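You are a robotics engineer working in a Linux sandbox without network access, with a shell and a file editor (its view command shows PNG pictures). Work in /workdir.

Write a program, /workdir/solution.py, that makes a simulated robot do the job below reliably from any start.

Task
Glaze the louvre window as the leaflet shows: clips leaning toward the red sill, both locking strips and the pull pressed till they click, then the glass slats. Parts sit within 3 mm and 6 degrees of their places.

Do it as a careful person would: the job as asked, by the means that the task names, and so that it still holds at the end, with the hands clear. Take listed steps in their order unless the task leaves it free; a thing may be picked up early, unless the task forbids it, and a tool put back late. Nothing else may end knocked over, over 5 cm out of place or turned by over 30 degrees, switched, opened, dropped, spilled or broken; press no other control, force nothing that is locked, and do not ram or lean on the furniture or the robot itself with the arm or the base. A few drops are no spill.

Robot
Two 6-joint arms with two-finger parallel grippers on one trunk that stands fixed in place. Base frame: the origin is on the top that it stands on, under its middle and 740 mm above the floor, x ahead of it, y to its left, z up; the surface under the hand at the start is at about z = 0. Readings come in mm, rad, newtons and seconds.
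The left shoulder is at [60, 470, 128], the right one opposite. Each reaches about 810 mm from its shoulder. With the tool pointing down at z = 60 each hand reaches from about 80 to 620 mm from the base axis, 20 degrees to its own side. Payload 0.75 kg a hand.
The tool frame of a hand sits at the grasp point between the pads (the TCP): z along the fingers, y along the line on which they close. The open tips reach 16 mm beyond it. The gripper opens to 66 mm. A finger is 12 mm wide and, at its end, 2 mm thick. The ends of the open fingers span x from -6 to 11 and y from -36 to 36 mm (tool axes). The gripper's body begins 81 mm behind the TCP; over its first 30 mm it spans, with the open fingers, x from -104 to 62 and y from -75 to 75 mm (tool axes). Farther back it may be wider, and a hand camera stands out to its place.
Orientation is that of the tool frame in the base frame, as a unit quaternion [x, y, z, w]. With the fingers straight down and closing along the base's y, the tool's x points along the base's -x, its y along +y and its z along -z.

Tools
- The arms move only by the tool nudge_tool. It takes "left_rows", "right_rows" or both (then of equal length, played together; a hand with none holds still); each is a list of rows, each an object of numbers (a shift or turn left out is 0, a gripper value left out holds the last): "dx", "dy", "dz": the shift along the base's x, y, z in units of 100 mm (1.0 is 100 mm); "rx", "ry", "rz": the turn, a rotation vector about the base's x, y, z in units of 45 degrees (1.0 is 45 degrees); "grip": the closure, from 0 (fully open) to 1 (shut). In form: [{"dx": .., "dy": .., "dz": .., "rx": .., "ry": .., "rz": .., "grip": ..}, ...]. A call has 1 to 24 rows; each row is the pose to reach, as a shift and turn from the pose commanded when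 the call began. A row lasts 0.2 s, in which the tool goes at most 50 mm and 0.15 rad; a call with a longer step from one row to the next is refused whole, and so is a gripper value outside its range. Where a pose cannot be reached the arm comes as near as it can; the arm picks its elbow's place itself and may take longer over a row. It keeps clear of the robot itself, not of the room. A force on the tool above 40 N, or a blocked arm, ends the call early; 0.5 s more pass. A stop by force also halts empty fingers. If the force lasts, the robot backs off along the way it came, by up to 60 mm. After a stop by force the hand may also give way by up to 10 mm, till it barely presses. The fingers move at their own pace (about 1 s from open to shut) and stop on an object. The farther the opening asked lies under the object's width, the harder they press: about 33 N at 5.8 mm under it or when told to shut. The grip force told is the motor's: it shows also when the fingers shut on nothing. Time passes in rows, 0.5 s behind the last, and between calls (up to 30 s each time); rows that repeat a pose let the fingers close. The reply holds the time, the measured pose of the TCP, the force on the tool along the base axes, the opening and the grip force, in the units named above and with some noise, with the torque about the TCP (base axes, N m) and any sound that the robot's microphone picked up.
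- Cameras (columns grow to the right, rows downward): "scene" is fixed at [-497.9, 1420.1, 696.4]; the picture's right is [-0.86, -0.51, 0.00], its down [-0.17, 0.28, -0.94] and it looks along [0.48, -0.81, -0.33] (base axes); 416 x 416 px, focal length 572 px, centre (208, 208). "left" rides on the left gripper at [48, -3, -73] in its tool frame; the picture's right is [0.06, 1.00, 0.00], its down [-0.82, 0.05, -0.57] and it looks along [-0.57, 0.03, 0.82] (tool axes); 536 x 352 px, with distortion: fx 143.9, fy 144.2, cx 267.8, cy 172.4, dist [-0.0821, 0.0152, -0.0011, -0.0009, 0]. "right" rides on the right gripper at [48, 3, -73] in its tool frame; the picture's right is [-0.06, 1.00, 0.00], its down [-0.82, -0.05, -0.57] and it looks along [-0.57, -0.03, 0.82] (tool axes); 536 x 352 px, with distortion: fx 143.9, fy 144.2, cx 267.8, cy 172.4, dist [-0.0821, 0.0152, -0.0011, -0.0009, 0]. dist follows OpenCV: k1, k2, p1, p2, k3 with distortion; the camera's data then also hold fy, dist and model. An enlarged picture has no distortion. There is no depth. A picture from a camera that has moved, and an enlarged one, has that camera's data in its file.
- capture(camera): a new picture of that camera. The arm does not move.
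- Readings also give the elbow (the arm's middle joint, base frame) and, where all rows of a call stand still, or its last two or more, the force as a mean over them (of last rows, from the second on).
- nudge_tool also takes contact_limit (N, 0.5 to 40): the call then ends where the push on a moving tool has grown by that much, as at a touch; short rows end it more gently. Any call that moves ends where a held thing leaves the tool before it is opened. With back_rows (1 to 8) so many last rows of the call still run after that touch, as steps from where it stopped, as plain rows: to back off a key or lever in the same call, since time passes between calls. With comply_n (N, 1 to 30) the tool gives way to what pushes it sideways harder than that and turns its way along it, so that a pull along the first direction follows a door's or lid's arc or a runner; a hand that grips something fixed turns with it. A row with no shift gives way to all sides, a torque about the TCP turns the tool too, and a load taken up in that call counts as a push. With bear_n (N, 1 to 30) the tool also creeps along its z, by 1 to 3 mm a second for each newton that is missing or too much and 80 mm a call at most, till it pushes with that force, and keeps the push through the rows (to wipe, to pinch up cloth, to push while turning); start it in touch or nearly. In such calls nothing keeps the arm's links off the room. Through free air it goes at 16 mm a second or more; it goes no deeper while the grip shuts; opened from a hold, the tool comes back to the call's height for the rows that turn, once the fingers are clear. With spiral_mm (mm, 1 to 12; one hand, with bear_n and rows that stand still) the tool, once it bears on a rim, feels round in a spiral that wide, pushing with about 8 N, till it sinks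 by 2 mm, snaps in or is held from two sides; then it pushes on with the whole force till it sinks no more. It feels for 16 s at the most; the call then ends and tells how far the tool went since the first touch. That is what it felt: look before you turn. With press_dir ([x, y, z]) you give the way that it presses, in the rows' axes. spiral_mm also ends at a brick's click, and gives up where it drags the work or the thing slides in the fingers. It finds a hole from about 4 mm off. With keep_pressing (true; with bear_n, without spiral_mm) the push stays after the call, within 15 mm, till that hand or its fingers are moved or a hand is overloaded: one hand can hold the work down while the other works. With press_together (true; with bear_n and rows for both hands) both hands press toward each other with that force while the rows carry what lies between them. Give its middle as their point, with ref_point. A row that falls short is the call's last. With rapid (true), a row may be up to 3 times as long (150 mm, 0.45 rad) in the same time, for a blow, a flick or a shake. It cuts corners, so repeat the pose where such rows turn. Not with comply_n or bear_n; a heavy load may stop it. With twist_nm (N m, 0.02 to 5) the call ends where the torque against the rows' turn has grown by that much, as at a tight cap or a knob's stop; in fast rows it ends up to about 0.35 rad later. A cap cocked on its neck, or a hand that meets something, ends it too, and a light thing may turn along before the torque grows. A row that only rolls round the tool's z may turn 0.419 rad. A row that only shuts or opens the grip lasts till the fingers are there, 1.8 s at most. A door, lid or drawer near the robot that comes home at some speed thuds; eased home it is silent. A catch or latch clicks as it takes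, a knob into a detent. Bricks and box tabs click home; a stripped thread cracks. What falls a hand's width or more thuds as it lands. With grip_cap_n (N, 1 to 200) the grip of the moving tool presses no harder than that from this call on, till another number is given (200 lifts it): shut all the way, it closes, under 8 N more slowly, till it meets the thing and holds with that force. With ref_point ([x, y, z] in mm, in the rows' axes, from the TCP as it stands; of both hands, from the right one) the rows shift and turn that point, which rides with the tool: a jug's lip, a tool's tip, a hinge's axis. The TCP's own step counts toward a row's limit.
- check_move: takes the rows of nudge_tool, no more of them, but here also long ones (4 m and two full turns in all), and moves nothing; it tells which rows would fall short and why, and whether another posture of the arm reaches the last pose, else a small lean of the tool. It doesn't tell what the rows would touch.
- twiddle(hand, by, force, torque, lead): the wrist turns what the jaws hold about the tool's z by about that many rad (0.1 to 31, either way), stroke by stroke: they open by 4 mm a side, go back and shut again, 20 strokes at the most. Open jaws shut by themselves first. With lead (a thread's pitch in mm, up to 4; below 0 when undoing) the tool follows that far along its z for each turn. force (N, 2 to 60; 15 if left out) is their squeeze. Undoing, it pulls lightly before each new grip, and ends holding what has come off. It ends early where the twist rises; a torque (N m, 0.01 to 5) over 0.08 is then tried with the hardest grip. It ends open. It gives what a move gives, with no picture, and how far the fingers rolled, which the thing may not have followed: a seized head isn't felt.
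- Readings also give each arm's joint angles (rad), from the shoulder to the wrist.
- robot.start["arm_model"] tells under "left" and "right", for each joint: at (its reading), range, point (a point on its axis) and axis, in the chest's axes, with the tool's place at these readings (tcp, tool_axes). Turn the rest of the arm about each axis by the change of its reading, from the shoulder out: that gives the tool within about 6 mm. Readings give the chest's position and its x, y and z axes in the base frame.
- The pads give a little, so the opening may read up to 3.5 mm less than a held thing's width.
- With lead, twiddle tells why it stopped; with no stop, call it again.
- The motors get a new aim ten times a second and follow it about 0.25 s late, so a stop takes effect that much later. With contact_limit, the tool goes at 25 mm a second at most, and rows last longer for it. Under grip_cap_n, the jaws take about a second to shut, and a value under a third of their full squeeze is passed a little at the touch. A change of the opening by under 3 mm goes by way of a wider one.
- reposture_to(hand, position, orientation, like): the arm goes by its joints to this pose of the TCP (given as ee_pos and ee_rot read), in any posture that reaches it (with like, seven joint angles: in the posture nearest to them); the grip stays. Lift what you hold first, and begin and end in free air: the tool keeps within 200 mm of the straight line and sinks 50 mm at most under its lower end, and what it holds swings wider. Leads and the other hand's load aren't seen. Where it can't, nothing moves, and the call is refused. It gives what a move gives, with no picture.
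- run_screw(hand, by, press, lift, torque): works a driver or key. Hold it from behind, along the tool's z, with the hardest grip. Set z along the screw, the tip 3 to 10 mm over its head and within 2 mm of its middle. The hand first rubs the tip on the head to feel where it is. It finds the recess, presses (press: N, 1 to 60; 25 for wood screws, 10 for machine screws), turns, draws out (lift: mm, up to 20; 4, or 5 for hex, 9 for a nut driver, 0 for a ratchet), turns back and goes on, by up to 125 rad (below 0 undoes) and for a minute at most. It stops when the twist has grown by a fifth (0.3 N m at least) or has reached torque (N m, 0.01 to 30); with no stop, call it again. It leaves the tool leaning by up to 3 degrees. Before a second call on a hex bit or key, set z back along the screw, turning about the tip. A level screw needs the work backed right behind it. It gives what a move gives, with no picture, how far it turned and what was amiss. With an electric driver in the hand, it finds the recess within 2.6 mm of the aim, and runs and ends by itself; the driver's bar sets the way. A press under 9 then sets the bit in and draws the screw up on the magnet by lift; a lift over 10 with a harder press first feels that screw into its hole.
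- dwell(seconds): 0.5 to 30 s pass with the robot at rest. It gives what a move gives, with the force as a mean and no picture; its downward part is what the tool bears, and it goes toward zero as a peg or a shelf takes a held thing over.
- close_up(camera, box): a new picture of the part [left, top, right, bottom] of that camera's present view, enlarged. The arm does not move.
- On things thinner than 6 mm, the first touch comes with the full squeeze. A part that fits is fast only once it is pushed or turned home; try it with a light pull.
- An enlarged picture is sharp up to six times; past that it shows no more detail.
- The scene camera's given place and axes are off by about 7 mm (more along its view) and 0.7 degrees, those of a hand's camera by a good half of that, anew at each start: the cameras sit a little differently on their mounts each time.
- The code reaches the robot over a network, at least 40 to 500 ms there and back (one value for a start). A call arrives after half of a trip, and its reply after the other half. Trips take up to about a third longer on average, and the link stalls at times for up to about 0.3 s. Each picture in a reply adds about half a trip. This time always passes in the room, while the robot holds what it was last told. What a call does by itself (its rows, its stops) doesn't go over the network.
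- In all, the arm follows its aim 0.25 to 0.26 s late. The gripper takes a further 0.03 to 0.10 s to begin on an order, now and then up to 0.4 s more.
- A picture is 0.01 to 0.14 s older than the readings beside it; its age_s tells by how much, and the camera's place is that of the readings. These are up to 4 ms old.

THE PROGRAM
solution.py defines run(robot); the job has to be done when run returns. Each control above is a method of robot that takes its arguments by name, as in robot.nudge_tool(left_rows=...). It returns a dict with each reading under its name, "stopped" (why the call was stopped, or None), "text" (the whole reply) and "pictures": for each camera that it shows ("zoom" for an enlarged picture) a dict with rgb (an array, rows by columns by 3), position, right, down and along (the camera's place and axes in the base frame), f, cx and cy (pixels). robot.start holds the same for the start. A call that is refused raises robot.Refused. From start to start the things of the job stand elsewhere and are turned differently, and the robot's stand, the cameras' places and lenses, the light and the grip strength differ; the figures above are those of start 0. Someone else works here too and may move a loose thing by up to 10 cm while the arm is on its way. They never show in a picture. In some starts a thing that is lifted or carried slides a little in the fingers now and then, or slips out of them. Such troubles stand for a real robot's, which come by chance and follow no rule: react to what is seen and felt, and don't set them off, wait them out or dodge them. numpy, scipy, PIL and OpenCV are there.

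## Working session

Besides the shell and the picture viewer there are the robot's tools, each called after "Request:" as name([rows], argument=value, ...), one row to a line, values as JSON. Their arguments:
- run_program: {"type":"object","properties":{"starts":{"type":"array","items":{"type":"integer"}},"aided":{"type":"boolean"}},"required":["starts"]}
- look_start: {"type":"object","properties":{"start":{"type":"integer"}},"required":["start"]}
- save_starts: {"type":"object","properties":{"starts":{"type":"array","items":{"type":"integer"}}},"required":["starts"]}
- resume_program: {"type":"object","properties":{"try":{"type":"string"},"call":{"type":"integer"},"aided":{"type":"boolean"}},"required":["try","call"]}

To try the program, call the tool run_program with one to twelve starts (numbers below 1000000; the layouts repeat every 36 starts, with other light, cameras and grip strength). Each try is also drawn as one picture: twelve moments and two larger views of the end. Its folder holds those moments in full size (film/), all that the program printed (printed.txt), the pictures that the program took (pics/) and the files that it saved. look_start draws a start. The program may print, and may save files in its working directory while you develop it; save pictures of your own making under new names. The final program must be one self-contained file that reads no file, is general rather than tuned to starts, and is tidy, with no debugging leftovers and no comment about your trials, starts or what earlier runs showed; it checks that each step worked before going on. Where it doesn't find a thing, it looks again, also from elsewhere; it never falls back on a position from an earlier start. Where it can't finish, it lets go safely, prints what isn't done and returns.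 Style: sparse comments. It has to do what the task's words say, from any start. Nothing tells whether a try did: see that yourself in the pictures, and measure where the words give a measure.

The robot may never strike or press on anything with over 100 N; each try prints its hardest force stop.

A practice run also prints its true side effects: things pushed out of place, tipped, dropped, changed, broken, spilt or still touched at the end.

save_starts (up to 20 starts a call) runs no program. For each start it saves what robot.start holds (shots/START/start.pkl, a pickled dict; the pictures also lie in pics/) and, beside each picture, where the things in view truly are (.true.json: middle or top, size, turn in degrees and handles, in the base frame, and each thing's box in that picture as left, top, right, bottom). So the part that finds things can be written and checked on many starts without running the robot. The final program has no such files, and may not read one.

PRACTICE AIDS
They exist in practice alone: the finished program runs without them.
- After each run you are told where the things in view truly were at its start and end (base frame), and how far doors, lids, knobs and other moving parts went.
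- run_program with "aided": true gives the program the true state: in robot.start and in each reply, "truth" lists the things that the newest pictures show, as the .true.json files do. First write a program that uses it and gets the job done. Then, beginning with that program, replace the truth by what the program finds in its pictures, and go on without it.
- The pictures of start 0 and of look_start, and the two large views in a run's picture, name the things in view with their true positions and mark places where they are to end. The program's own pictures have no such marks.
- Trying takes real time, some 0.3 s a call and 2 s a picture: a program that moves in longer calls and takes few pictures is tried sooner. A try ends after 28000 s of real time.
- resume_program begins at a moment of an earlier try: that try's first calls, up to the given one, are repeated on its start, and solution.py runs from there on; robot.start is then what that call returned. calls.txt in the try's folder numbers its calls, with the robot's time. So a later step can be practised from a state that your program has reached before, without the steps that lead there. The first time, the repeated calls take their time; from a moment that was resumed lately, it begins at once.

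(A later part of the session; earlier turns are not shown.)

```bash
cd /workdir && cat src/e_arm.py src/f_rig.py
```

```text
# ---------------------------------------------------------------- the arms

# How far a joint trails its command: fixed, by its load, by friction, and by friction under load.
LAG = np.array([(0, 0, -5.7, 0), (0, 2.8, -3, -1.2), (0, 2.9, -2, -1.3),
                (0, 11, -2.7, -2.5), (0, 4, -1.7, -2.5), (0, 0, -5.3, 0)]) * 1e-3
LAG_DOUBT = np.array([(1, 0, 1.5, 0), (1.5, .4, 1.5, .3), (2, .6, 2, .4),
                      (1, 2, 1, 1), (1, 1.5, 1, 1), (1, 0, 1.5, 0)])[..., None] ** 2 * np.eye(4) * 1e-6
LINK_BALLS = ((1, (0, 0, 0), 60), (1, (0, 0, 100), 35), (1, (0, 0, 160), 35), (1, (0, 0, 220), 40),
              (1, (20, 0, 285), 60), (2, (0, 0, 0), 55), (2, (0, 0, 60), 35), (2, (0, 0, 110), 30),
              (2, (0, 0, 160), 36), (2, (0, 0, 205), 38), (2, (0, 0, 255), 40), (2, (0, 0, 300), 42))
OPEN = 66.


class Arm:
    """One arm: its readings, its calibration and its motion."""

    def __init__(self, rig, name):
        self.rig, self.name, self.side = rig, name, 1 if name == 'left' else -1
        along = unit([-.5735, .034 * self.side, .8182])
        down = unit(np.cross(along, [.0595 * self.side, 1, 0]))
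        self.given_mount = pose(np.c_[np.cross(down, along), down, along], [47.7, -2.8 * self.side, -73.1])
        self.mount = self.given_mount
        self.errors = np.zeros(23)
        self.lag, self.lag_doubt = LAG, LAG_DOUBT
        self.camera_offsets = []
        self.aim = self.held = self.table = self.way_out = None
        self.update()
        self.sighted = self.q

    @property
    def other(self):
        return self.rig.arms[self.side > 0]

    @property
    def width(self):
        return self.rig.reading[self.name + '_gripper_width']

    def update(self):
        """Joint values, made finer by the reading of the tool's pose."""
        reading, s = self.rig.reading, self.side
        q = np.array(reading[self.name + '_joint angles'])[[0, 1, 3, 4, 5, 6]] * [-s, 1, 1, -s, 1, -s]
        T = pose(Rotation.from_quat(reading[self.name + '_ee_rot']).as_matrix(), reading[self.name + '_ee_pos'])
        F, J, weight = forward(s, q), jacobian(s, q), spread(.1, .06) ** -2
        miss = np.r_[T[:3, 3] - F[:3, 3], untwist(T @ inv(F))[3:]]
        self.q = q + np.linalg.solve(J.T * weight @ J + np.eye(6) * 4e6, J.T @ (weight * miss))

    def corrections(self, q, errors):
        """Joint offsets and flex, and the pose error of the arm's foot."""
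        flex = np.r_[0, errors[6:11]] if errors.ndim == 1 else np.c_[np.zeros(len(errors)), errors[:, 6:11]]
        foot = pose(p=shoulder(self.side))
        return errors[..., :6] + flex * gravity(self.side, q), foot @ twist(errors[..., 11:17]) @ inv(foot)

    def tool(self, q=None, errors=None):
        """True pose of the tool at these joint readings."""
        q = self.q if q is None else q
        errors = self.errors if errors is None else errors
        offsets, foot = self.corrections(q, errors)
        return foot @ forward(self.side, q + offsets) @ twist(errors[..., 17:])

    def solve(self, T):
        """Joint readings at which the tool truly has this pose."""
        q = inverse(self.side, inv(self.corrections(self.q, self.errors)[1]) @ T @ inv(twist(self.errors[17:])))
        return q - self.corrections(q, self.errors)[0]

    def balls(self, q, width=None, held=None):
        hand = hand_balls(self.width if width is None else width)
        if held:
            part, grip = held
            hand = np.r_[hand, np.c_[apply(grip, part.balls[:, :3]), part.balls[:, 3]]]
        links = chain(self.side, q + self.errors[:6])
        centres = [apply(links[..., k, :, :], [at]) for k, at, _ in LINK_BALLS]
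        centres.append(apply(self.tool(q), hand[:, :3]))
        return np.concatenate(centres, -2), np.r_[[r for *_, r in LINK_BALLS], hand[:, 3]]

    def room(self, q, bodies, width=None, held=None, alone=False):
        """Gap (up to 30 mm) to the bodies and to the other arm; negative out of reach."""
        centres, radii = self.balls(q, width, held)
        gap = clearance(centres[..., 4:, :], radii[4:], bodies + FIXTURES)
        first = len(LINK_BALLS)
        gap = np.minimum(gap, ball_gap(centres[..., :5, :], radii[:5], centres[..., first - 1:, :], radii[first - 1:]))
        if not alone:
            gap = np.minimum(gap, ball_gap(centres, radii, *self.other.balls(self.other.q, held=self.other.held)))
        return np.where(slack(q) > 0, gap, -99)

    def sync(self):
        """Make the commanded pose known again by naming it outright."""
        aim = self.aim_for(self.q, np.zeros(6))
        T = forward(self.side, aim)
        self.rig.call('reposture_to', hand=self.name, position=T[:3, 3].tolist(),
                      orientation=Rotation.from_matrix(T[:3, :3]).as_quat().tolist())
        self.aim = aim

    def loads(self, q, way):
        torque = gravity(self.side, q, self.held[0].mass if self.held else 0)
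        return np.stack(np.broadcast_arrays(1., torque, way, way * abs(torque)), -1)

    def aim_for(self, q, way):
        """Command that makes up for sag and for friction in joints that move this way."""
        return q - (self.loads(q, way) * self.lag).sum(-1)

    def play(self, aims, opening=None, **options):
        """Command these joint values, one to a row."""
        rows = [self.aim]
        for aim in aims:
            a, b = forward(self.side, np.array([rows[-1], aim]))
            n = int(max(norm(a[:3, 3] - b[:3, 3]) / 47, angle(a, b) / 8.2)) + 1
            rows += list(np.linspace(rows[-1], aim, n + 1)[1:])
        rows = np.array(rows[1:])
        grip = {} if opening is None else {'grip': float(np.clip(1 - opening / OPEN, 0, 1))}
        while len(rows):
            start, T = forward(self.side, self.aim), forward(self.side, rows[:24])
            T = T[:np.r_[angle(T, start) > 160, True].argmax()]
            steps = np.c_[(T[:, :3, 3] - start[:3, 3]) / 100, untwist(T @ inv(start))[:, 3:] / (np.pi / 4)]
            steps = [dict(zip(('dx', 'dy', 'dz', 'rx', 'ry', 'rz'), step), **grip) for step in steps.tolist()]
            reply = self.rig.call('nudge_tool', **{self.name + '_rows': steps}, **options)
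            self.aim, rows = rows[len(T) - 1], rows[len(T):]
            if reply['stopped'] or 'out of reach' in reply['text']:
                self.sync()
                raise Trouble(f"the {self.name} arm stopped: {reply['stopped'] or 'out of reach'}")

    def follow(self, path, pace=1., opening=None):
        """Run along a joint path, easing in and out of each leg."""
        aims = []
        for a, b in zip(path, path[1:]):
            T = forward(self.side, np.linspace(a, b, 30))
            length = np.r_[0, np.maximum(norm(np.diff(T[:, :3, 3], axis=0), axis=1) / 45,
                                         angle(T[1:], T[:-1]) / 7.8).cumsum()] / pace + np.arange(30) * 1e-6
            ease = min(1., length[-1] / 2)
            marks = np.r_[ease * .5, np.linspace(ease, length[-1] - ease, int(length[-1] - 2 * ease) + 2)[1:],
                          length[-1] - ease * .3, length[-1]][-2 if length[-1] < .7 else 0:]
            share = np.interp(marks, length, np.linspace(0, 1, 30))
            aims += list(self.aim_for(a + share[:, None] * (b - a), np.clip((b - a) / .004, -1, 1)))
        self.play(aims + aims[-1:], opening)
        self.learn(b, np.clip((b - a) / .004, -1, 1))

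    def glide(self, *targets, step=4., opening=None, free=True):
        """Move in straight lines through these poses of the tool; in free air, learn from the miss."""
        q, here, aims = self.q, self.tool(), []
        for T in targets:
            change = untwist(inv(here) @ T)
            n = int(max(norm(change[:3]), 120 * norm(change[3:])) / step) + 1
            path = np.r_[[q], self.solve(here @ twist(np.linspace(0, 1, n + 1)[1:, None] * change))]
            if slack(path[1:]).min() < -.06 or abs(np.diff(path, axis=0)).max() > .4:
                raise Trouble(f'the {self.name} arm does not reach')
            ways = np.clip(np.diff(path, axis=0) * n / .0015, -1, 1)
            aims += list(self.aim_for(path[1:], ways))
            q, here = path[-1], T
        self.play(aims + aims[-1:], opening)
        if free:
            self.learn(q, ways[-1])

    def learn(self, q, way):
        miss, loads = self.q - q, self.loads(q, way)
        cross = (self.lag_doubt @ loads[..., None])[..., 0]
        gain = cross * ((abs(way) > .99) * (abs(miss) < .02) / ((cross * loads).sum(1) + 1e-5))[:, None]
        self.lag = self.lag + gain * miss[:, None]
        self.lag_doubt = self.lag_doubt - gain[:, :, None] * cross[:, None] + .005 * LAG_DOUBT

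    def settle(self, T, points, tolerance, tries=4):
        """Glide to a pose, and again until these points of the tool are near enough to their places."""
        for _ in range(tries):
            self.glide(T)
            if norm(apply(self.tool(), points) - apply(T, points), axis=-1).max() < tolerance:
                break

    def back_off(self):
        """Leave close quarters by the way that was noted for it."""
        T, self.way_out = self.way_out, None
        if T is not None:
            self.glide(T, step=7, free=False)

    def fingers(self, opening):
        self.play([self.aim] * 2, opening)

    def route(self, goal, bodies):
        """A collision-free joint path, by way of one or two other postures if need be."""
        def room(q):
            return self.room(q, bodies, held=self.held)

        ends = np.array([self.q, goal])
        allowed = np.minimum(room(ends) - 1.5, 18)

        def free(a, b):
            n = int(abs(b - a) @ [40, 40, 35, 15, 20, 8]) + 3
            q = np.linspace(a, b, n)[1:-1]
            away = (abs(q[:, None] - ends) @ [400, 400, 350, 150, 200, 80])
            need = np.minimum((allowed + .08 * away).min(1), 18)
            return all((room(q[k::4]) > need[k::4]).all() for k in range(min(4, len(q))))

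        if free(*ends):
            return list(ends)
        tools = self.tool(ends)
        near = [self.solve(shift(z=up) @ tools @ shift(z=-back))
                for up, back in ((40, 0), (0, 50), (90, 0), (50, 50), (160, 0), (110, 70), (240, 0))]
        vias = np.r_[np.concatenate(near), [self.rest(), (near[4][0] + near[4][1]) / 2]]
        for attempt in range(3):
            if attempt:
                extra = ends[0] + RNG.random((40, 1)) * (ends[1] - ends[0]) + RNG.normal(size=(40, 6)) * .3 * attempt
                vias = np.r_[vias, extra - [0, .25, .1, 0, 0, 0]]
            vias = vias[room(vias) > 12]
            checked = {}

            def leg(i, j):
                if (i, j) not in checked:
                    checked[i, j] = free(nodes[i], nodes[j])
                return checked[i, j]

            nodes = np.r_[ends, vias]
            cost = (abs(nodes[:, None] - nodes) * [2, 2, 2, 1, 1, 1]).max(-1) + .3
            options = [(0, i, 1) for i in range(2, len(nodes))]
            options += [(0, i, j, 1) for i, j in product(range(2, len(nodes)), repeat=2) if i != j]
            for option in sorted(options, key=lambda o: cost[o[:-1], o[1:]].sum()):
                if len(checked) > 150:
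                    break
                if leg(*option[:2]) and leg(*option[-2:]) and leg(*option[1:3]):
                    return list(nodes[list(option)])
        raise Trouble(f'no free path for the {self.name} arm')

    def go(self, q, bodies, opening=None):
        self.way_out = None
        self.follow(self.route(q, bodies), .6 if self.held and self.held[0].mass > .1 else 1, opening)

    def facing(self, eye, target, roll, slant=7):
        """Joint values that put the camera at eye and the target above the fingertips in its picture."""
        ahead = unit(np.subtract(target, eye))
        side = unit(np.cross(ahead, -rz(roll)[..., :3, 0]))
        T = pose(np.stack([np.cross(side, ahead), side, ahead], -1), eye) @ ry(slant)
        return self.solve(T @ shift(*-self.mount[:3, 3]))

    def viewpoint(self, points, distance, bodies, dislike, hiding):
        """A free posture that shows the points from about this far; dislike rates directions to the eye."""
        target, n = points.mean(0), 4000
        toward = unit(RNG.normal(size=(n, 3)))
        toward[:, 2] = abs(toward[:, 2])
        far = np.exp(abs(RNG.normal(size=n)) * .5)
        eyes = target + toward * (distance * far)[:, None]
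        q = self.facing(eyes, target, RNG.uniform(0, 360, n), RNG.uniform(0, 20, n))
        cost = dislike(toward) + 1.5 * np.log(far) + .25 * (abs(q - self.q) * [2, 2, 2, 1, 1, 1]).max(1)
        order, best = np.flatnonzero(slack(q) > .04), []
        order = order[np.argsort(cost[order])]
        for first in range(0, len(order), 60):
            if len(best) < 40:
                k = order[first:first + 60]
                best += list(k[self.room(q[k], bodies) > 20])
        if not best:
            raise Trouble(f'the {self.name} camera has no viewpoint')
        centres, radii = self.other.balls(self.other.q)
        for k in best:
            tool = self.tool(q[k])
            seen = apply(inv(tool @ self.mount), points)
            hidden = (abs(seen[:, :2]) > seen[:, 2:] * (1.4, 1.15)).any(1)
            for solid, T in hiding + [(hand_solid(round(OPEN)), tool)]:
                hidden |= solid.hides(apply(inv(T), points), apply(inv(T), eyes[k]))
            ray, offset = unit(eyes[k] - points), centres[:, None] - points
            along = np.clip((offset * ray).sum(2), 0, norm(eyes[k] - target))
            hidden |= (norm(offset - along[..., None] * ray, axis=2) < radii[:, None]).any(0)
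            cost[k] += 5 * hidden.mean()
        return q[min(best, key=lambda k: cost[k])]

    def rest(self, turn=.1):
        return np.array([turn * self.side, -.55, 1.75, 0, 1.6, 0])


# ---------------------------------------------------------------- the robot and its calibration

# Per arm: joint offsets, joint flex, pose of its foot, and a rest that changes with the posture.
ARM_ERRORS = np.r_[.03, .025, .025, .05, .05, .05, .0008, .001, .005, .005, 1e-5, spread(3, .5), spread(.7, .17)]
WIDE_BOX = (90, 0, 446, 234)


class Rig:
    """The robot, with a Kalman filter over the arms' errors and the places of the frame and the tray."""

    def __init__(self, robot):
        self.robot, self.reading = robot, robot.start
        self.arms = [Arm(self, 'left'), Arm(self, 'right')]
        self.cov, self.marks, self.clicks = None, [np.eye(4), np.eye(4)], 0
        self.lens = {name: {k: v for k, v in picture.items() if k != 'rgb'}
                     for name, picture in robot.start['pictures'].items()}

    def call(self, tool, **arguments):
        try:
            self.reading = getattr(self.robot, tool)(**arguments)
        except self.robot.Refused as refusal:
            raise Trouble(f'{tool} was refused: {refusal}') from None
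        for arm in self.arms:
            arm.update()
        self.clicks += bool(re.search('heard:.*(snap|click)', self.reading['text']))
        return self.reading

    def snap(self, arm, points=None, margin=8):
        """A picture of the wide view, or enlarged to hold these points."""
        window = WIDE_BOX
        if points is not None:
            seen, lens = apply(inv(arm.tool() @ arm.mount), points), self.lens[arm.name]
            xy = np.clip(seen[:, :2] / np.maximum(seen[:, 2:], 1), -1.5, 1.5)
            r2 = (xy * xy).sum(1, keepdims=True)
            uv = xy * (1 + r2 * (lens['dist'][0] + r2 * lens['dist'][1])) * lens['f'] + (lens['cx'], lens['cy'])
            half = np.clip(np.ptp(uv, axis=0) / 2 + margin, (40, 26), (200, 130))
            middle = np.clip((uv.min(0) + uv.max(0)) / 2, half, (536, 352) - half)
            window = np.r_[middle - half, middle + half].round(1)
        picture = self.robot.close_up(camera=arm.name, box=[float(v) for v in window])['pictures']['zoom']
        return self.shot(arm, picture)

    def shot(self, arm, picture):
        R = Rotation.from_matrix(np.c_[picture['right'], picture['down'], picture['along']]).as_matrix()
        T = pose(R, picture['position']) @ inv(arm.given_mount)
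        arm.camera_offsets.append(T[:3, 3] - forward(arm.side, arm.q)[:3, 3])
        arm.q = inverse(arm.side, shift(*-np.median(arm.camera_offsets, 0)) @ T)
        return Shot(arm, picture, arm.q)

    @property
    def frame(self):
        return self.marks[0]

    def doubt(self, mm, degrees, anew=None, mark=0):
        k = slice(46 + 3 * mark, 49 + 3 * mark)
        if anew is not None:
            self.marks[mark] = anew
            self.cov[k], self.cov[:, k] = 0, 0
        self.cov[k, k] += np.diag([mm, mm, np.radians(degrees)]) ** 2

    def sight(self, shot, solid=FRAME, bodies=(), guess=None):
        """Fit the frame or the tray in a shot and learn from it; tells whether it was there."""
        arm, mark = shot.arm, int(solid is TRAY)
        first, place = 0 if arm.side > 0 else 23, self.marks[mark]
        own, rest = np.r_[first:first + 23, 46 + 3 * mark:49 + 3 * mark], slice(first + 17, first + 23)
        kept = np.exp(-abs(shot.q - arm.sighted) @ [3, 3, 3, 1.5, 1.5, 1])
        arm.sighted = shot.q
        arm.errors[17:] *= kept
        self.cov[rest] *= kept
        self.cov[:, rest] *= kept
        self.cov[rest, rest] += np.diag(ARM_ERRORS[17:] ** 2 * (1.02 - kept ** 2))
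        shot.place()
        before = shot.camera

        def moved(T, change):
            return shift(change[..., 0], change[..., 1]) @ T @ spin(2, change[..., 2])

        def view(change):
            """How the thing would seem moved, about the camera, after this change of state."""
            camera = arm.tool(shot.q, arm.errors + change[..., :23]) @ arm.mount
            return untwist(inv(camera) @ moved(place, change[..., 23:]) @ inv(place) @ before)

        H = view(np.eye(26) * 1e-5).T / 1e-5
        cross = self.cov[:, own] @ H.T
        expected = H @ cross[own]
        if guess is None:
            T, quality, left = fit(solid, place, [shot], expected, before, bodies=bodies)
        else:
            guess = fit(FRAME_FACE, guess, [shot], spread((8, 8, 12), 2.5), tint='top', bodies=bodies, starts=100)[0]
            T, quality, left = fit(solid, guess, [shot], spread(3, .6), bodies=bodies)
            left = adjoint(inv(before) @ guess @ shift(*solid.middle), left)
        measured, change = untwist(inv(before) @ T @ inv(place) @ before), np.zeros(len(self.cov))
        self.last = quality, measured, expected + left
        if quality < .62 or measured @ np.linalg.solve(expected + left, measured) > 45:
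            return False
        gain = cross @ np.linalg.inv(expected if guess is None else expected + left)
        for _ in range(4):
            change = gain @ (measured - view(change[own]) + H @ change[own])
        self.cov -= gain @ (expected - left if guess is None else expected + left) @ gain.T
        for k, each in enumerate(self.arms):
            each.errors = each.errors + change[23 * k:23 * k + 23]
        self.marks = [moved(T, step) for T, step in zip(self.marks, change[46:].reshape(2, 3))]
        shot.place()
        return True

    def calibrate(self, shots):
        """Camera mounts, the arms' errors and the frame's place from the first pictures."""
        self.cov = np.diag(np.r_[ARM_ERRORS, ARM_ERRORS, np.ones(6)] ** 2)
        for arm in self.arms:
            own = [shot for shot in shots if shot.arm is arm]
            arm.table, arm.errors = table_colour(own), np.zeros(23)
            arm.mount, quality = find_mount(arm, own)
            if quality < .5:
                arm.mount = arm.given_mount
                raise Trouble(f'the {arm.name} camera does not make out its fingers')
        used = self.find_frame(shots)
        if min(sum(shot.arm is arm for shot in used) for arm in self.arms) < 2:
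            raise Trouble('the frame was not made out well enough')

    def find_frame(self, shots, fitted=()):
        """Find the frame anywhere in these shots; gives those in which it was measured."""
        for shot in shots:
            shot.place()
        score, frame = max((spot_frame([shot]) for shot in shots), key=lambda found: found[0])
        if score < .45:
            raise Trouble('the frame is not in sight')
        self.doubt(40, 8, frame)
        yaws = np.degrees(np.arctan2(frame[1, 0], frame[0, 0])) + np.arange(-12, 13, 4)
        spotted = sorted(((*spot_frame([shot], yaws), shot) for shot in shots), key=lambda found: -found[0])
        used = []
        for score, guess, shot in spotted:
            before = shot.camera
            shot.place()
            guess = shot.camera @ inv(before) @ guess
            if score > .3 and norm(guess[:3, 3] - self.frame[:3, 3]) < 110:
                if self.sight(shot, FRAME, [(solid, guess @ T) for solid, T in fitted], guess):
                    used.append(shot)
        if not used:
            raise Trouble('the frame was not made out')
        bodies = [(solid, self.frame @ T) for solid, T in fitted]
        return used + [shot for shot in shots if shot not in used and self.sight(shot, FRAME, bodies)]
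```

```bash
cd /workdir && cat src/g_plan.py src/h_job.py
```

```text
# ---------------------------------------------------------------- choosing how to hold a part

PICK_PLAY, PLACE_PLAY = 13, 8
STANDOFF = 45
HANDOVER_COST = 4.


def rate(arm, tools, widths, bodies):
    """Cost of working through each row of tool poses; infinite where the arm cannot."""
    cost = np.full(len(tools), np.inf)
    k = np.flatnonzero(tools[:, 0, 2, 2] < -.35)
    q = arm.solve(tools[k])
    limits = slack(q).min(1)
    smooth = (limits > .03) & (abs(np.diff(q, axis=1)).max((1, 2), initial=0) < .9)
    for width in np.unique(widths[k[smooth]]):
        use = smooth & (widths[k] == width)
        gap = arm.room(q[use], bodies, width, alone=True).min(1)
        cost[k[use]] = np.where(gap > 2.5, 1.5 * ramp(gap, 9, 2.5) ** 2 + ramp(limits[use], .3, .03) ** 2, np.inf)
    return cost


def picking(arm, kind, T, bodies, play=PICK_PLAY):
    """Cost [turn, grip] of taking the part from this pose."""
    tools = ((T @ kind.turns)[:, None] @ inv(kind.grips)).reshape(-1, 4, 4)
    rows = np.stack([tools, tools @ shift(z=-15), tools @ shift(z=-STANDOFF), shift(z=50) @ tools], 1)
    widths = np.tile(kind.widths + play, len(kind.turns))
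    return rate(arm, rows, widths, bodies).reshape(len(kind.turns), -1) + kind.costs


def placing(arm, kind, grips, widths, goal, bodies):
    """Cost [turn, grip] of setting the part into its place."""
    tools, *above = [((goal @ shift(z=up) @ kind.turns)[:, None] @ inv(grips)).reshape(-1, 4, 4)
                     for up in (1.5, kind.travel, kind.travel + 35)]
    rows = np.stack([tools, *above, tools @ shift(z=-35)], 1)
    cost = rate(arm, rows, np.tile(widths + PLACE_PLAY, len(kind.turns)), bodies)
    lean = np.degrees(np.arccos(np.clip(-tools[:, :3, 2] @ goal[:3, 2], -1, 1)))
    tips = apply(inv(tools), apply(goal, kind.tips.mean(0)))
    cost += (lean / 40) ** 2 + (norm(tips[:, :2] - PAD[:2], axis=1) / 40) ** 2 + .4 * (tips[:, 0] < PAD[0] - 5)
    return cost.reshape(len(kind.turns), -1)


def passing(kind, grips, widths, takers):
    """For each grip, the cost of going on with the best of the other hand's grips, and that grip."""
    costs, chosen = np.full(len(grips), np.inf), [None] * len(grips)
    hands = np.array([hand_balls(width + PLACE_PLAY) for width in widths])
    centres = apply(inv(grips), hands[..., :3])
    for cost, grip, width in takers:
        hand = hand_balls(width + PICK_PLAY + 4)
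        for turned in grip @ kind.turns[::1 + len(kind.turns) // 9]:
            apart = np.degrees(np.arccos(np.clip(grips[:, 2, :3] @ turned[2, :3], -1, 1)))
            total = cost + HANDOVER_COST + ((apart - 130) / 70) ** 2
            k = np.flatnonzero((apart > 70) & (total < costs))
            gap = ball_gap(centres[k], hands[0, :, 3], apply(inv(turned), hand[:, :3]), hand[:, 3])
            total = total[k] + np.where(gap > 4, 1.5 * ramp(gap, 10, 4), np.inf)
            for i, value in zip(k, total):
                if value < costs[i]:
                    costs[i], chosen[i] = value, (turned, width)
    return costs, chosen


class Plan:
    """What it costs each arm to bring a part to its place from a given grip, with up to two hand-overs."""

    def __init__(self, kind, goal, bodies):
        self.kind, self.goal, self.bodies, self.known = kind, goal, bodies, {}

    def takers(self, arm, hops):
        kind = self.kind
        if (arm, hops) not in self.known:
            costs = self.onward(arm, kind.grips, kind.widths, hops)[0] + kind.costs
            best = np.argsort(costs)[:40]
            self.known[arm, hops] = [(costs[k], kind.grips[k], kind.widths[k]) for k in best if costs[k] < np.inf]
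        return self.known[arm, hops]

    def onward(self, arm, grips, widths, hops):
        if hops:
            return passing(self.kind, grips, widths, self.takers(arm.other, hops - 1))
        costs = placing(arm, self.kind, grips, widths, self.goal, self.bodies)
        return costs.min(0), self.kind.turns[costs.argmin(0)]

    def first(self, arms, T, bodies):
        """Cost, arm, grip, width and opening for taking up a part that lies at T."""
        kind, best = self.kind, (np.inf,)
        for play, extra in ((PICK_PLAY, 0), (8, 1.5)):
            for arm in arms:
                picks = picking(arm, kind, T, bodies, play) + extra
                k = np.flatnonzero(picks.min(0) < np.inf)
                for hops in range(3):
                    if len(k) and picks.min() + hops * HANDOVER_COST < best[0]:
                        costs = picks.min(0)[k] + self.onward(arm, kind.grips[k], kind.widths[k], hops)[0]
                        g = k[costs.argmin()]
                        if costs.min() < best[0]:
                            grip = kind.grips[g] @ inv(kind.turns[picks[:, g].argmin()])
                            best = costs.min(), arm, grip, kind.widths[g], kind.widths[g] + play
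        return best


def meeting(giver, taker_grip, width, bodies):
    """A posture of the giver from which the other hand can take the part."""
    (kind, grip), taker, n = giver.held, giver.other, 4000
    R = Rotation.from_quat(RNG.normal(size=(n, 4))).as_matrix()
    T = pose(R, RNG.uniform((200, -150, 130), (450, 150, 260), (n, 3))) @ shift(*-kind.centre)
    tools, taking = T @ inv(grip), T @ inv(taker_grip)
    give = giver.solve(np.stack([tools, tools @ shift(z=-STANDOFF)], 1))
    take = taker.solve(np.stack([taking, taking @ shift(z=-STANDOFF)], 1))
    limits = np.minimum(slack(give), slack(take)).min(1)
    jump = np.maximum(abs(np.diff(give, axis=1)), abs(np.diff(take, axis=1))).max((1, 2))
    cost = np.where(limits > .08, 3 * ramp(limits, .45, .08) + 2 * jump + T[:, 2, 3] / 150, np.inf)
    for hand in (tools, taking):
        lever = apply(T, kind.centre) - apply(hand, PAD)
        cost += .2 * kind.mass * norm(lever[:, :2], axis=1) + .7 * hand[:, 2, 2]
    for k in np.argsort(cost)[:60]:
        if cost[k] < np.inf and min(giver.room(give[k], bodies, held=giver.held, alone=True).min(),
                                    taker.room(take[k], bodies, width + PICK_PLAY, alone=True).min()) > 20:
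            return give[k, 0]
    raise Trouble(f'the hands cannot meet to pass the {kind.name}')


# ---------------------------------------------------------------- looking about

# Eye, target and roll of the left camera for a look round; the right one mirrors them.
SURVEY = (((320, 220, 410), (330, 50), 0), ((190, 70, 400), (360, 0), 60), ((330, 160, 370), (340, -10), -140),
          ((370, 320, 410), (540, 250), -30), ((200, 330, 400), (150, 200), -60), ((360, 500, 400), (380, 470), 0))
UNSEEN = [(Solid([box((100, 480), (-300, 650), (0, 110)), box((480, 850), (-250, 450), (0, 270))]), shift())]


class Part:
    def __init__(self, kind, T):
        self.kind, self.T, self.home, self.place, self.tries = kind, T, T, None, 0

    def corners(self, grow):
        return box(*zip(self.kind.solid.low - grow, self.kind.solid.high + grow), self.T)

    def points(self):
        return apply(self.T, self.kind.balls[:, :3])


class Scene:
    """What is known to be on the table, and the looks that tell it."""

    def __init__(self, robot):
        self.rig = Rig(robot)
        self.arms = self.rig.arms
        self.parts, self.furniture, self.carried = [], [], None

    def fitted(self, *but):
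        """The parts that are in, in the frame's axes."""
        return [(part.kind.solid, PLACES[part.place][1]) for part in self.parts
                if part.place is not None and part not in but]

    def bodies(self, *but):
        loose = [(part.kind.solid, part.T) for part in self.parts
                 if part.place is None and part not in but and part is not self.carried]
        window = [(FRAME, np.eye(4))] + self.fitted(*but)
        return [(solid, self.rig.frame @ T) for solid, T in window] + self.furniture + loose

    def park(self, arm, clear_of=None):
        """Move an arm aside, also from a posture that the other is to take."""
        for turn in (.1, .8, 1.5):
            q = arm.rest(turn)
            if clear_of is None or ball_gap(*arm.balls(q), *arm.other.balls(clear_of)) > 70:
                break
        if abs(arm.q - q).max() > .1:
            arm.go(q, self.bodies())

    def look_round(self, bodies, jitter=0):
        left, right = self.arms
        shots = []
        for arm, stops in ((right, SURVEY[3:]), (left, SURVEY), (right, SURVEY[:3])):
            for eye, target, roll in stops:
                mirror = np.array([1, arm.side, 1])
                eye = (eye + RNG.uniform(-jitter, jitter, 3) * (1, 1, 0)) * mirror
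                try:
                    arm.go(arm.facing(eye, np.r_[target, 0] * mirror, roll * arm.side), bodies, OPEN)
                except Trouble:
                    continue
                shots.append(self.rig.snap(arm))
        return shots

    def take_stock(self):
        """Calibrate, and find the frame, the leaflet, the holders and the parts."""
        rig, shots = self.rig, []
        for arm in self.arms:
            arm.sync()
        for jitter in (0, 30, 50):
            shots = self.look_round(UNSEEN, jitter) + shots[:12]
            try:
                rig.calibrate(shots)
                break
            except Trouble:
                if jitter == 50:
                    raise
        for shot in shots:
            shot.place()
        score, T = spot_leaflet(shots, self.bodies())
        if score > 1:
            self.furniture.append((LEAFLET, T))
        score, T = spot_holder(TRAY, shots, self.bodies())
        if score > .3:
            rig.doubt(8, 3, T, 1)
            for shot in best_shots(shots, TRAY, T, self.bodies(), 7):
                rig.sight(shot, TRAY, self.bodies())
            for shot in shots:
                shot.place()
            self.furniture.append((TRAY, rig.marks[1]))
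        self.list_parts(shots)
        for solid, least in ((SLAT_RACK, .15), (PULL_RACK, .25), (STRIP_RACK, .1)):
            score, T = spot_holder(solid, shots, self.bodies())
            LOG('   holder', nameof(solid), '%.2f' % score, T[:2, 3].round())
            if score > least:
                self.furniture.append((solid, T))

    def list_parts(self, shots, kinds=(SLAT, STRIP, PULL, WHITE, BLACK), near=None):
        """Add the parts that are still missing and show in these shots."""
        for kind in kinds:
            while sum(part.kind is kind for part in self.parts) < sum(wanted is kind for wanted, _ in PLACES):
                T = find_part(kind, shots, self.bodies(), near)
                if T is None:
                    break
                self.parts.append(Part(kind, T))

    def view(self, arm, points, distance, dislike, but, window=None):
        """A picture of these points, from a direction that is not disliked."""
        for last in (False, False, True):
            try:
                arm.go(arm.viewpoint(points, distance, self.bodies(), dislike, self.bodies(but)), self.bodies(), OPEN)
                return self.rig.snap(arm, points if window is None else window)
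            except Trouble:
                if last:
                    raise

    def two_views(self, part, points, distance, window):
        arm = min(self.arms, key=lambda arm: abs(norm(shoulder(arm.side) - points.mean(0)) - 350)
                  + 300 * (arm.side * points[:, 1].mean() < -100))
        self.park(arm.other)
        length = part.T[:3, np.argmax(part.kind.solid.high - part.kind.solid.low)] * part.kind.long
        first = self.view(arm, points, distance, lambda toward: 3 * abs(toward[:, 2] - .9) + 2 * abs(toward @ length),
                          part, window)
        before = unit(first.camera[:3, 3] - points.mean(0))
        return [first, self.view(arm, points, distance, lambda toward: 2 * abs(toward[:, 2] - .85)
                                 + 4 * abs(toward @ before - .72) + 2 * abs(toward @ length), part, window)]

    def search(self, part):
        """Look for a part about where it was last."""
        near = apply(part.T, part.kind.centre) * (1, 1, 0)
        self.parts.remove(part)
        points = near + lathe(((130, 10), (50, 10)), 8)
        self.list_parts(self.two_views(part, points, 320, near + lathe(((230, 0),), 8)), [part.kind], near)

    def locate(self, part):
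        """Measure a loose part from close by, and let it rest on what is under it."""
        kind = part.kind
        for _ in range(2):
            shots = self.two_views(part, part.points(), 130 + kind.solid.radius, part.corners(22))
            T, quality = seek(kind, shots, part.T, self.bodies(part))
            LOG('   seek', kind.name, '%.2f' % quality, apply(T, kind.solid.middle).round(1), 'tilt %.0f' % np.degrees(np.arccos(T[2, 2])), 'low %.1f' % apply(T, kind.solid.corners)[:, 2].min(), 'pic', len(PICS)); [keep('seek %.2f' % quality, shot, [(kind.solid, T)]) for shot in shots]
            if quality > GOOD_FIT:
                drops = np.arange(-5, 5.1, .5)
                points = apply(shift(z=drops) @ T, kind.solid.at[::3])
                free = (points[..., 2].min(1) > 0) & (clearance(points, 0, self.bodies(part)) > -1)
                part.T = shift(z=drops[free.argmax()] if free.any() and not free[0] else 0) @ T
                return
            if quality < .45:
                break
        self.search(part)
        raise Trouble(f'the {kind.name} is not where it was')

    def sight(self, arms, points, part):
        """Pictures of the frame from these hands, each matched to it; the part may be in the way."""
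        rig, clips = self.rig, (WHITE.solid, BLACK.solid)
        shots = [rig.snap(arm, points) for arm in arms]
        window = joined([(FRAME, np.eye(4))] + [body for body in self.fitted(part) if body[0] in clips])
        for doubt in (.7, 3):
            rig.doubt(doubt, doubt / 3)
            bodies = [body for body in self.bodies(part)[1:] if body[0] not in clips] + [(part.kind.solid, part.T)]
            seen = [rig.sight(shot, window, bodies) for shot in shots]
            if seen[0]:
                break
        for shot in shots:
            shot.place()
        if not any(seen):
            self.frame_lost = True
            raise Trouble('the frame is not where it was')
        return shots
```

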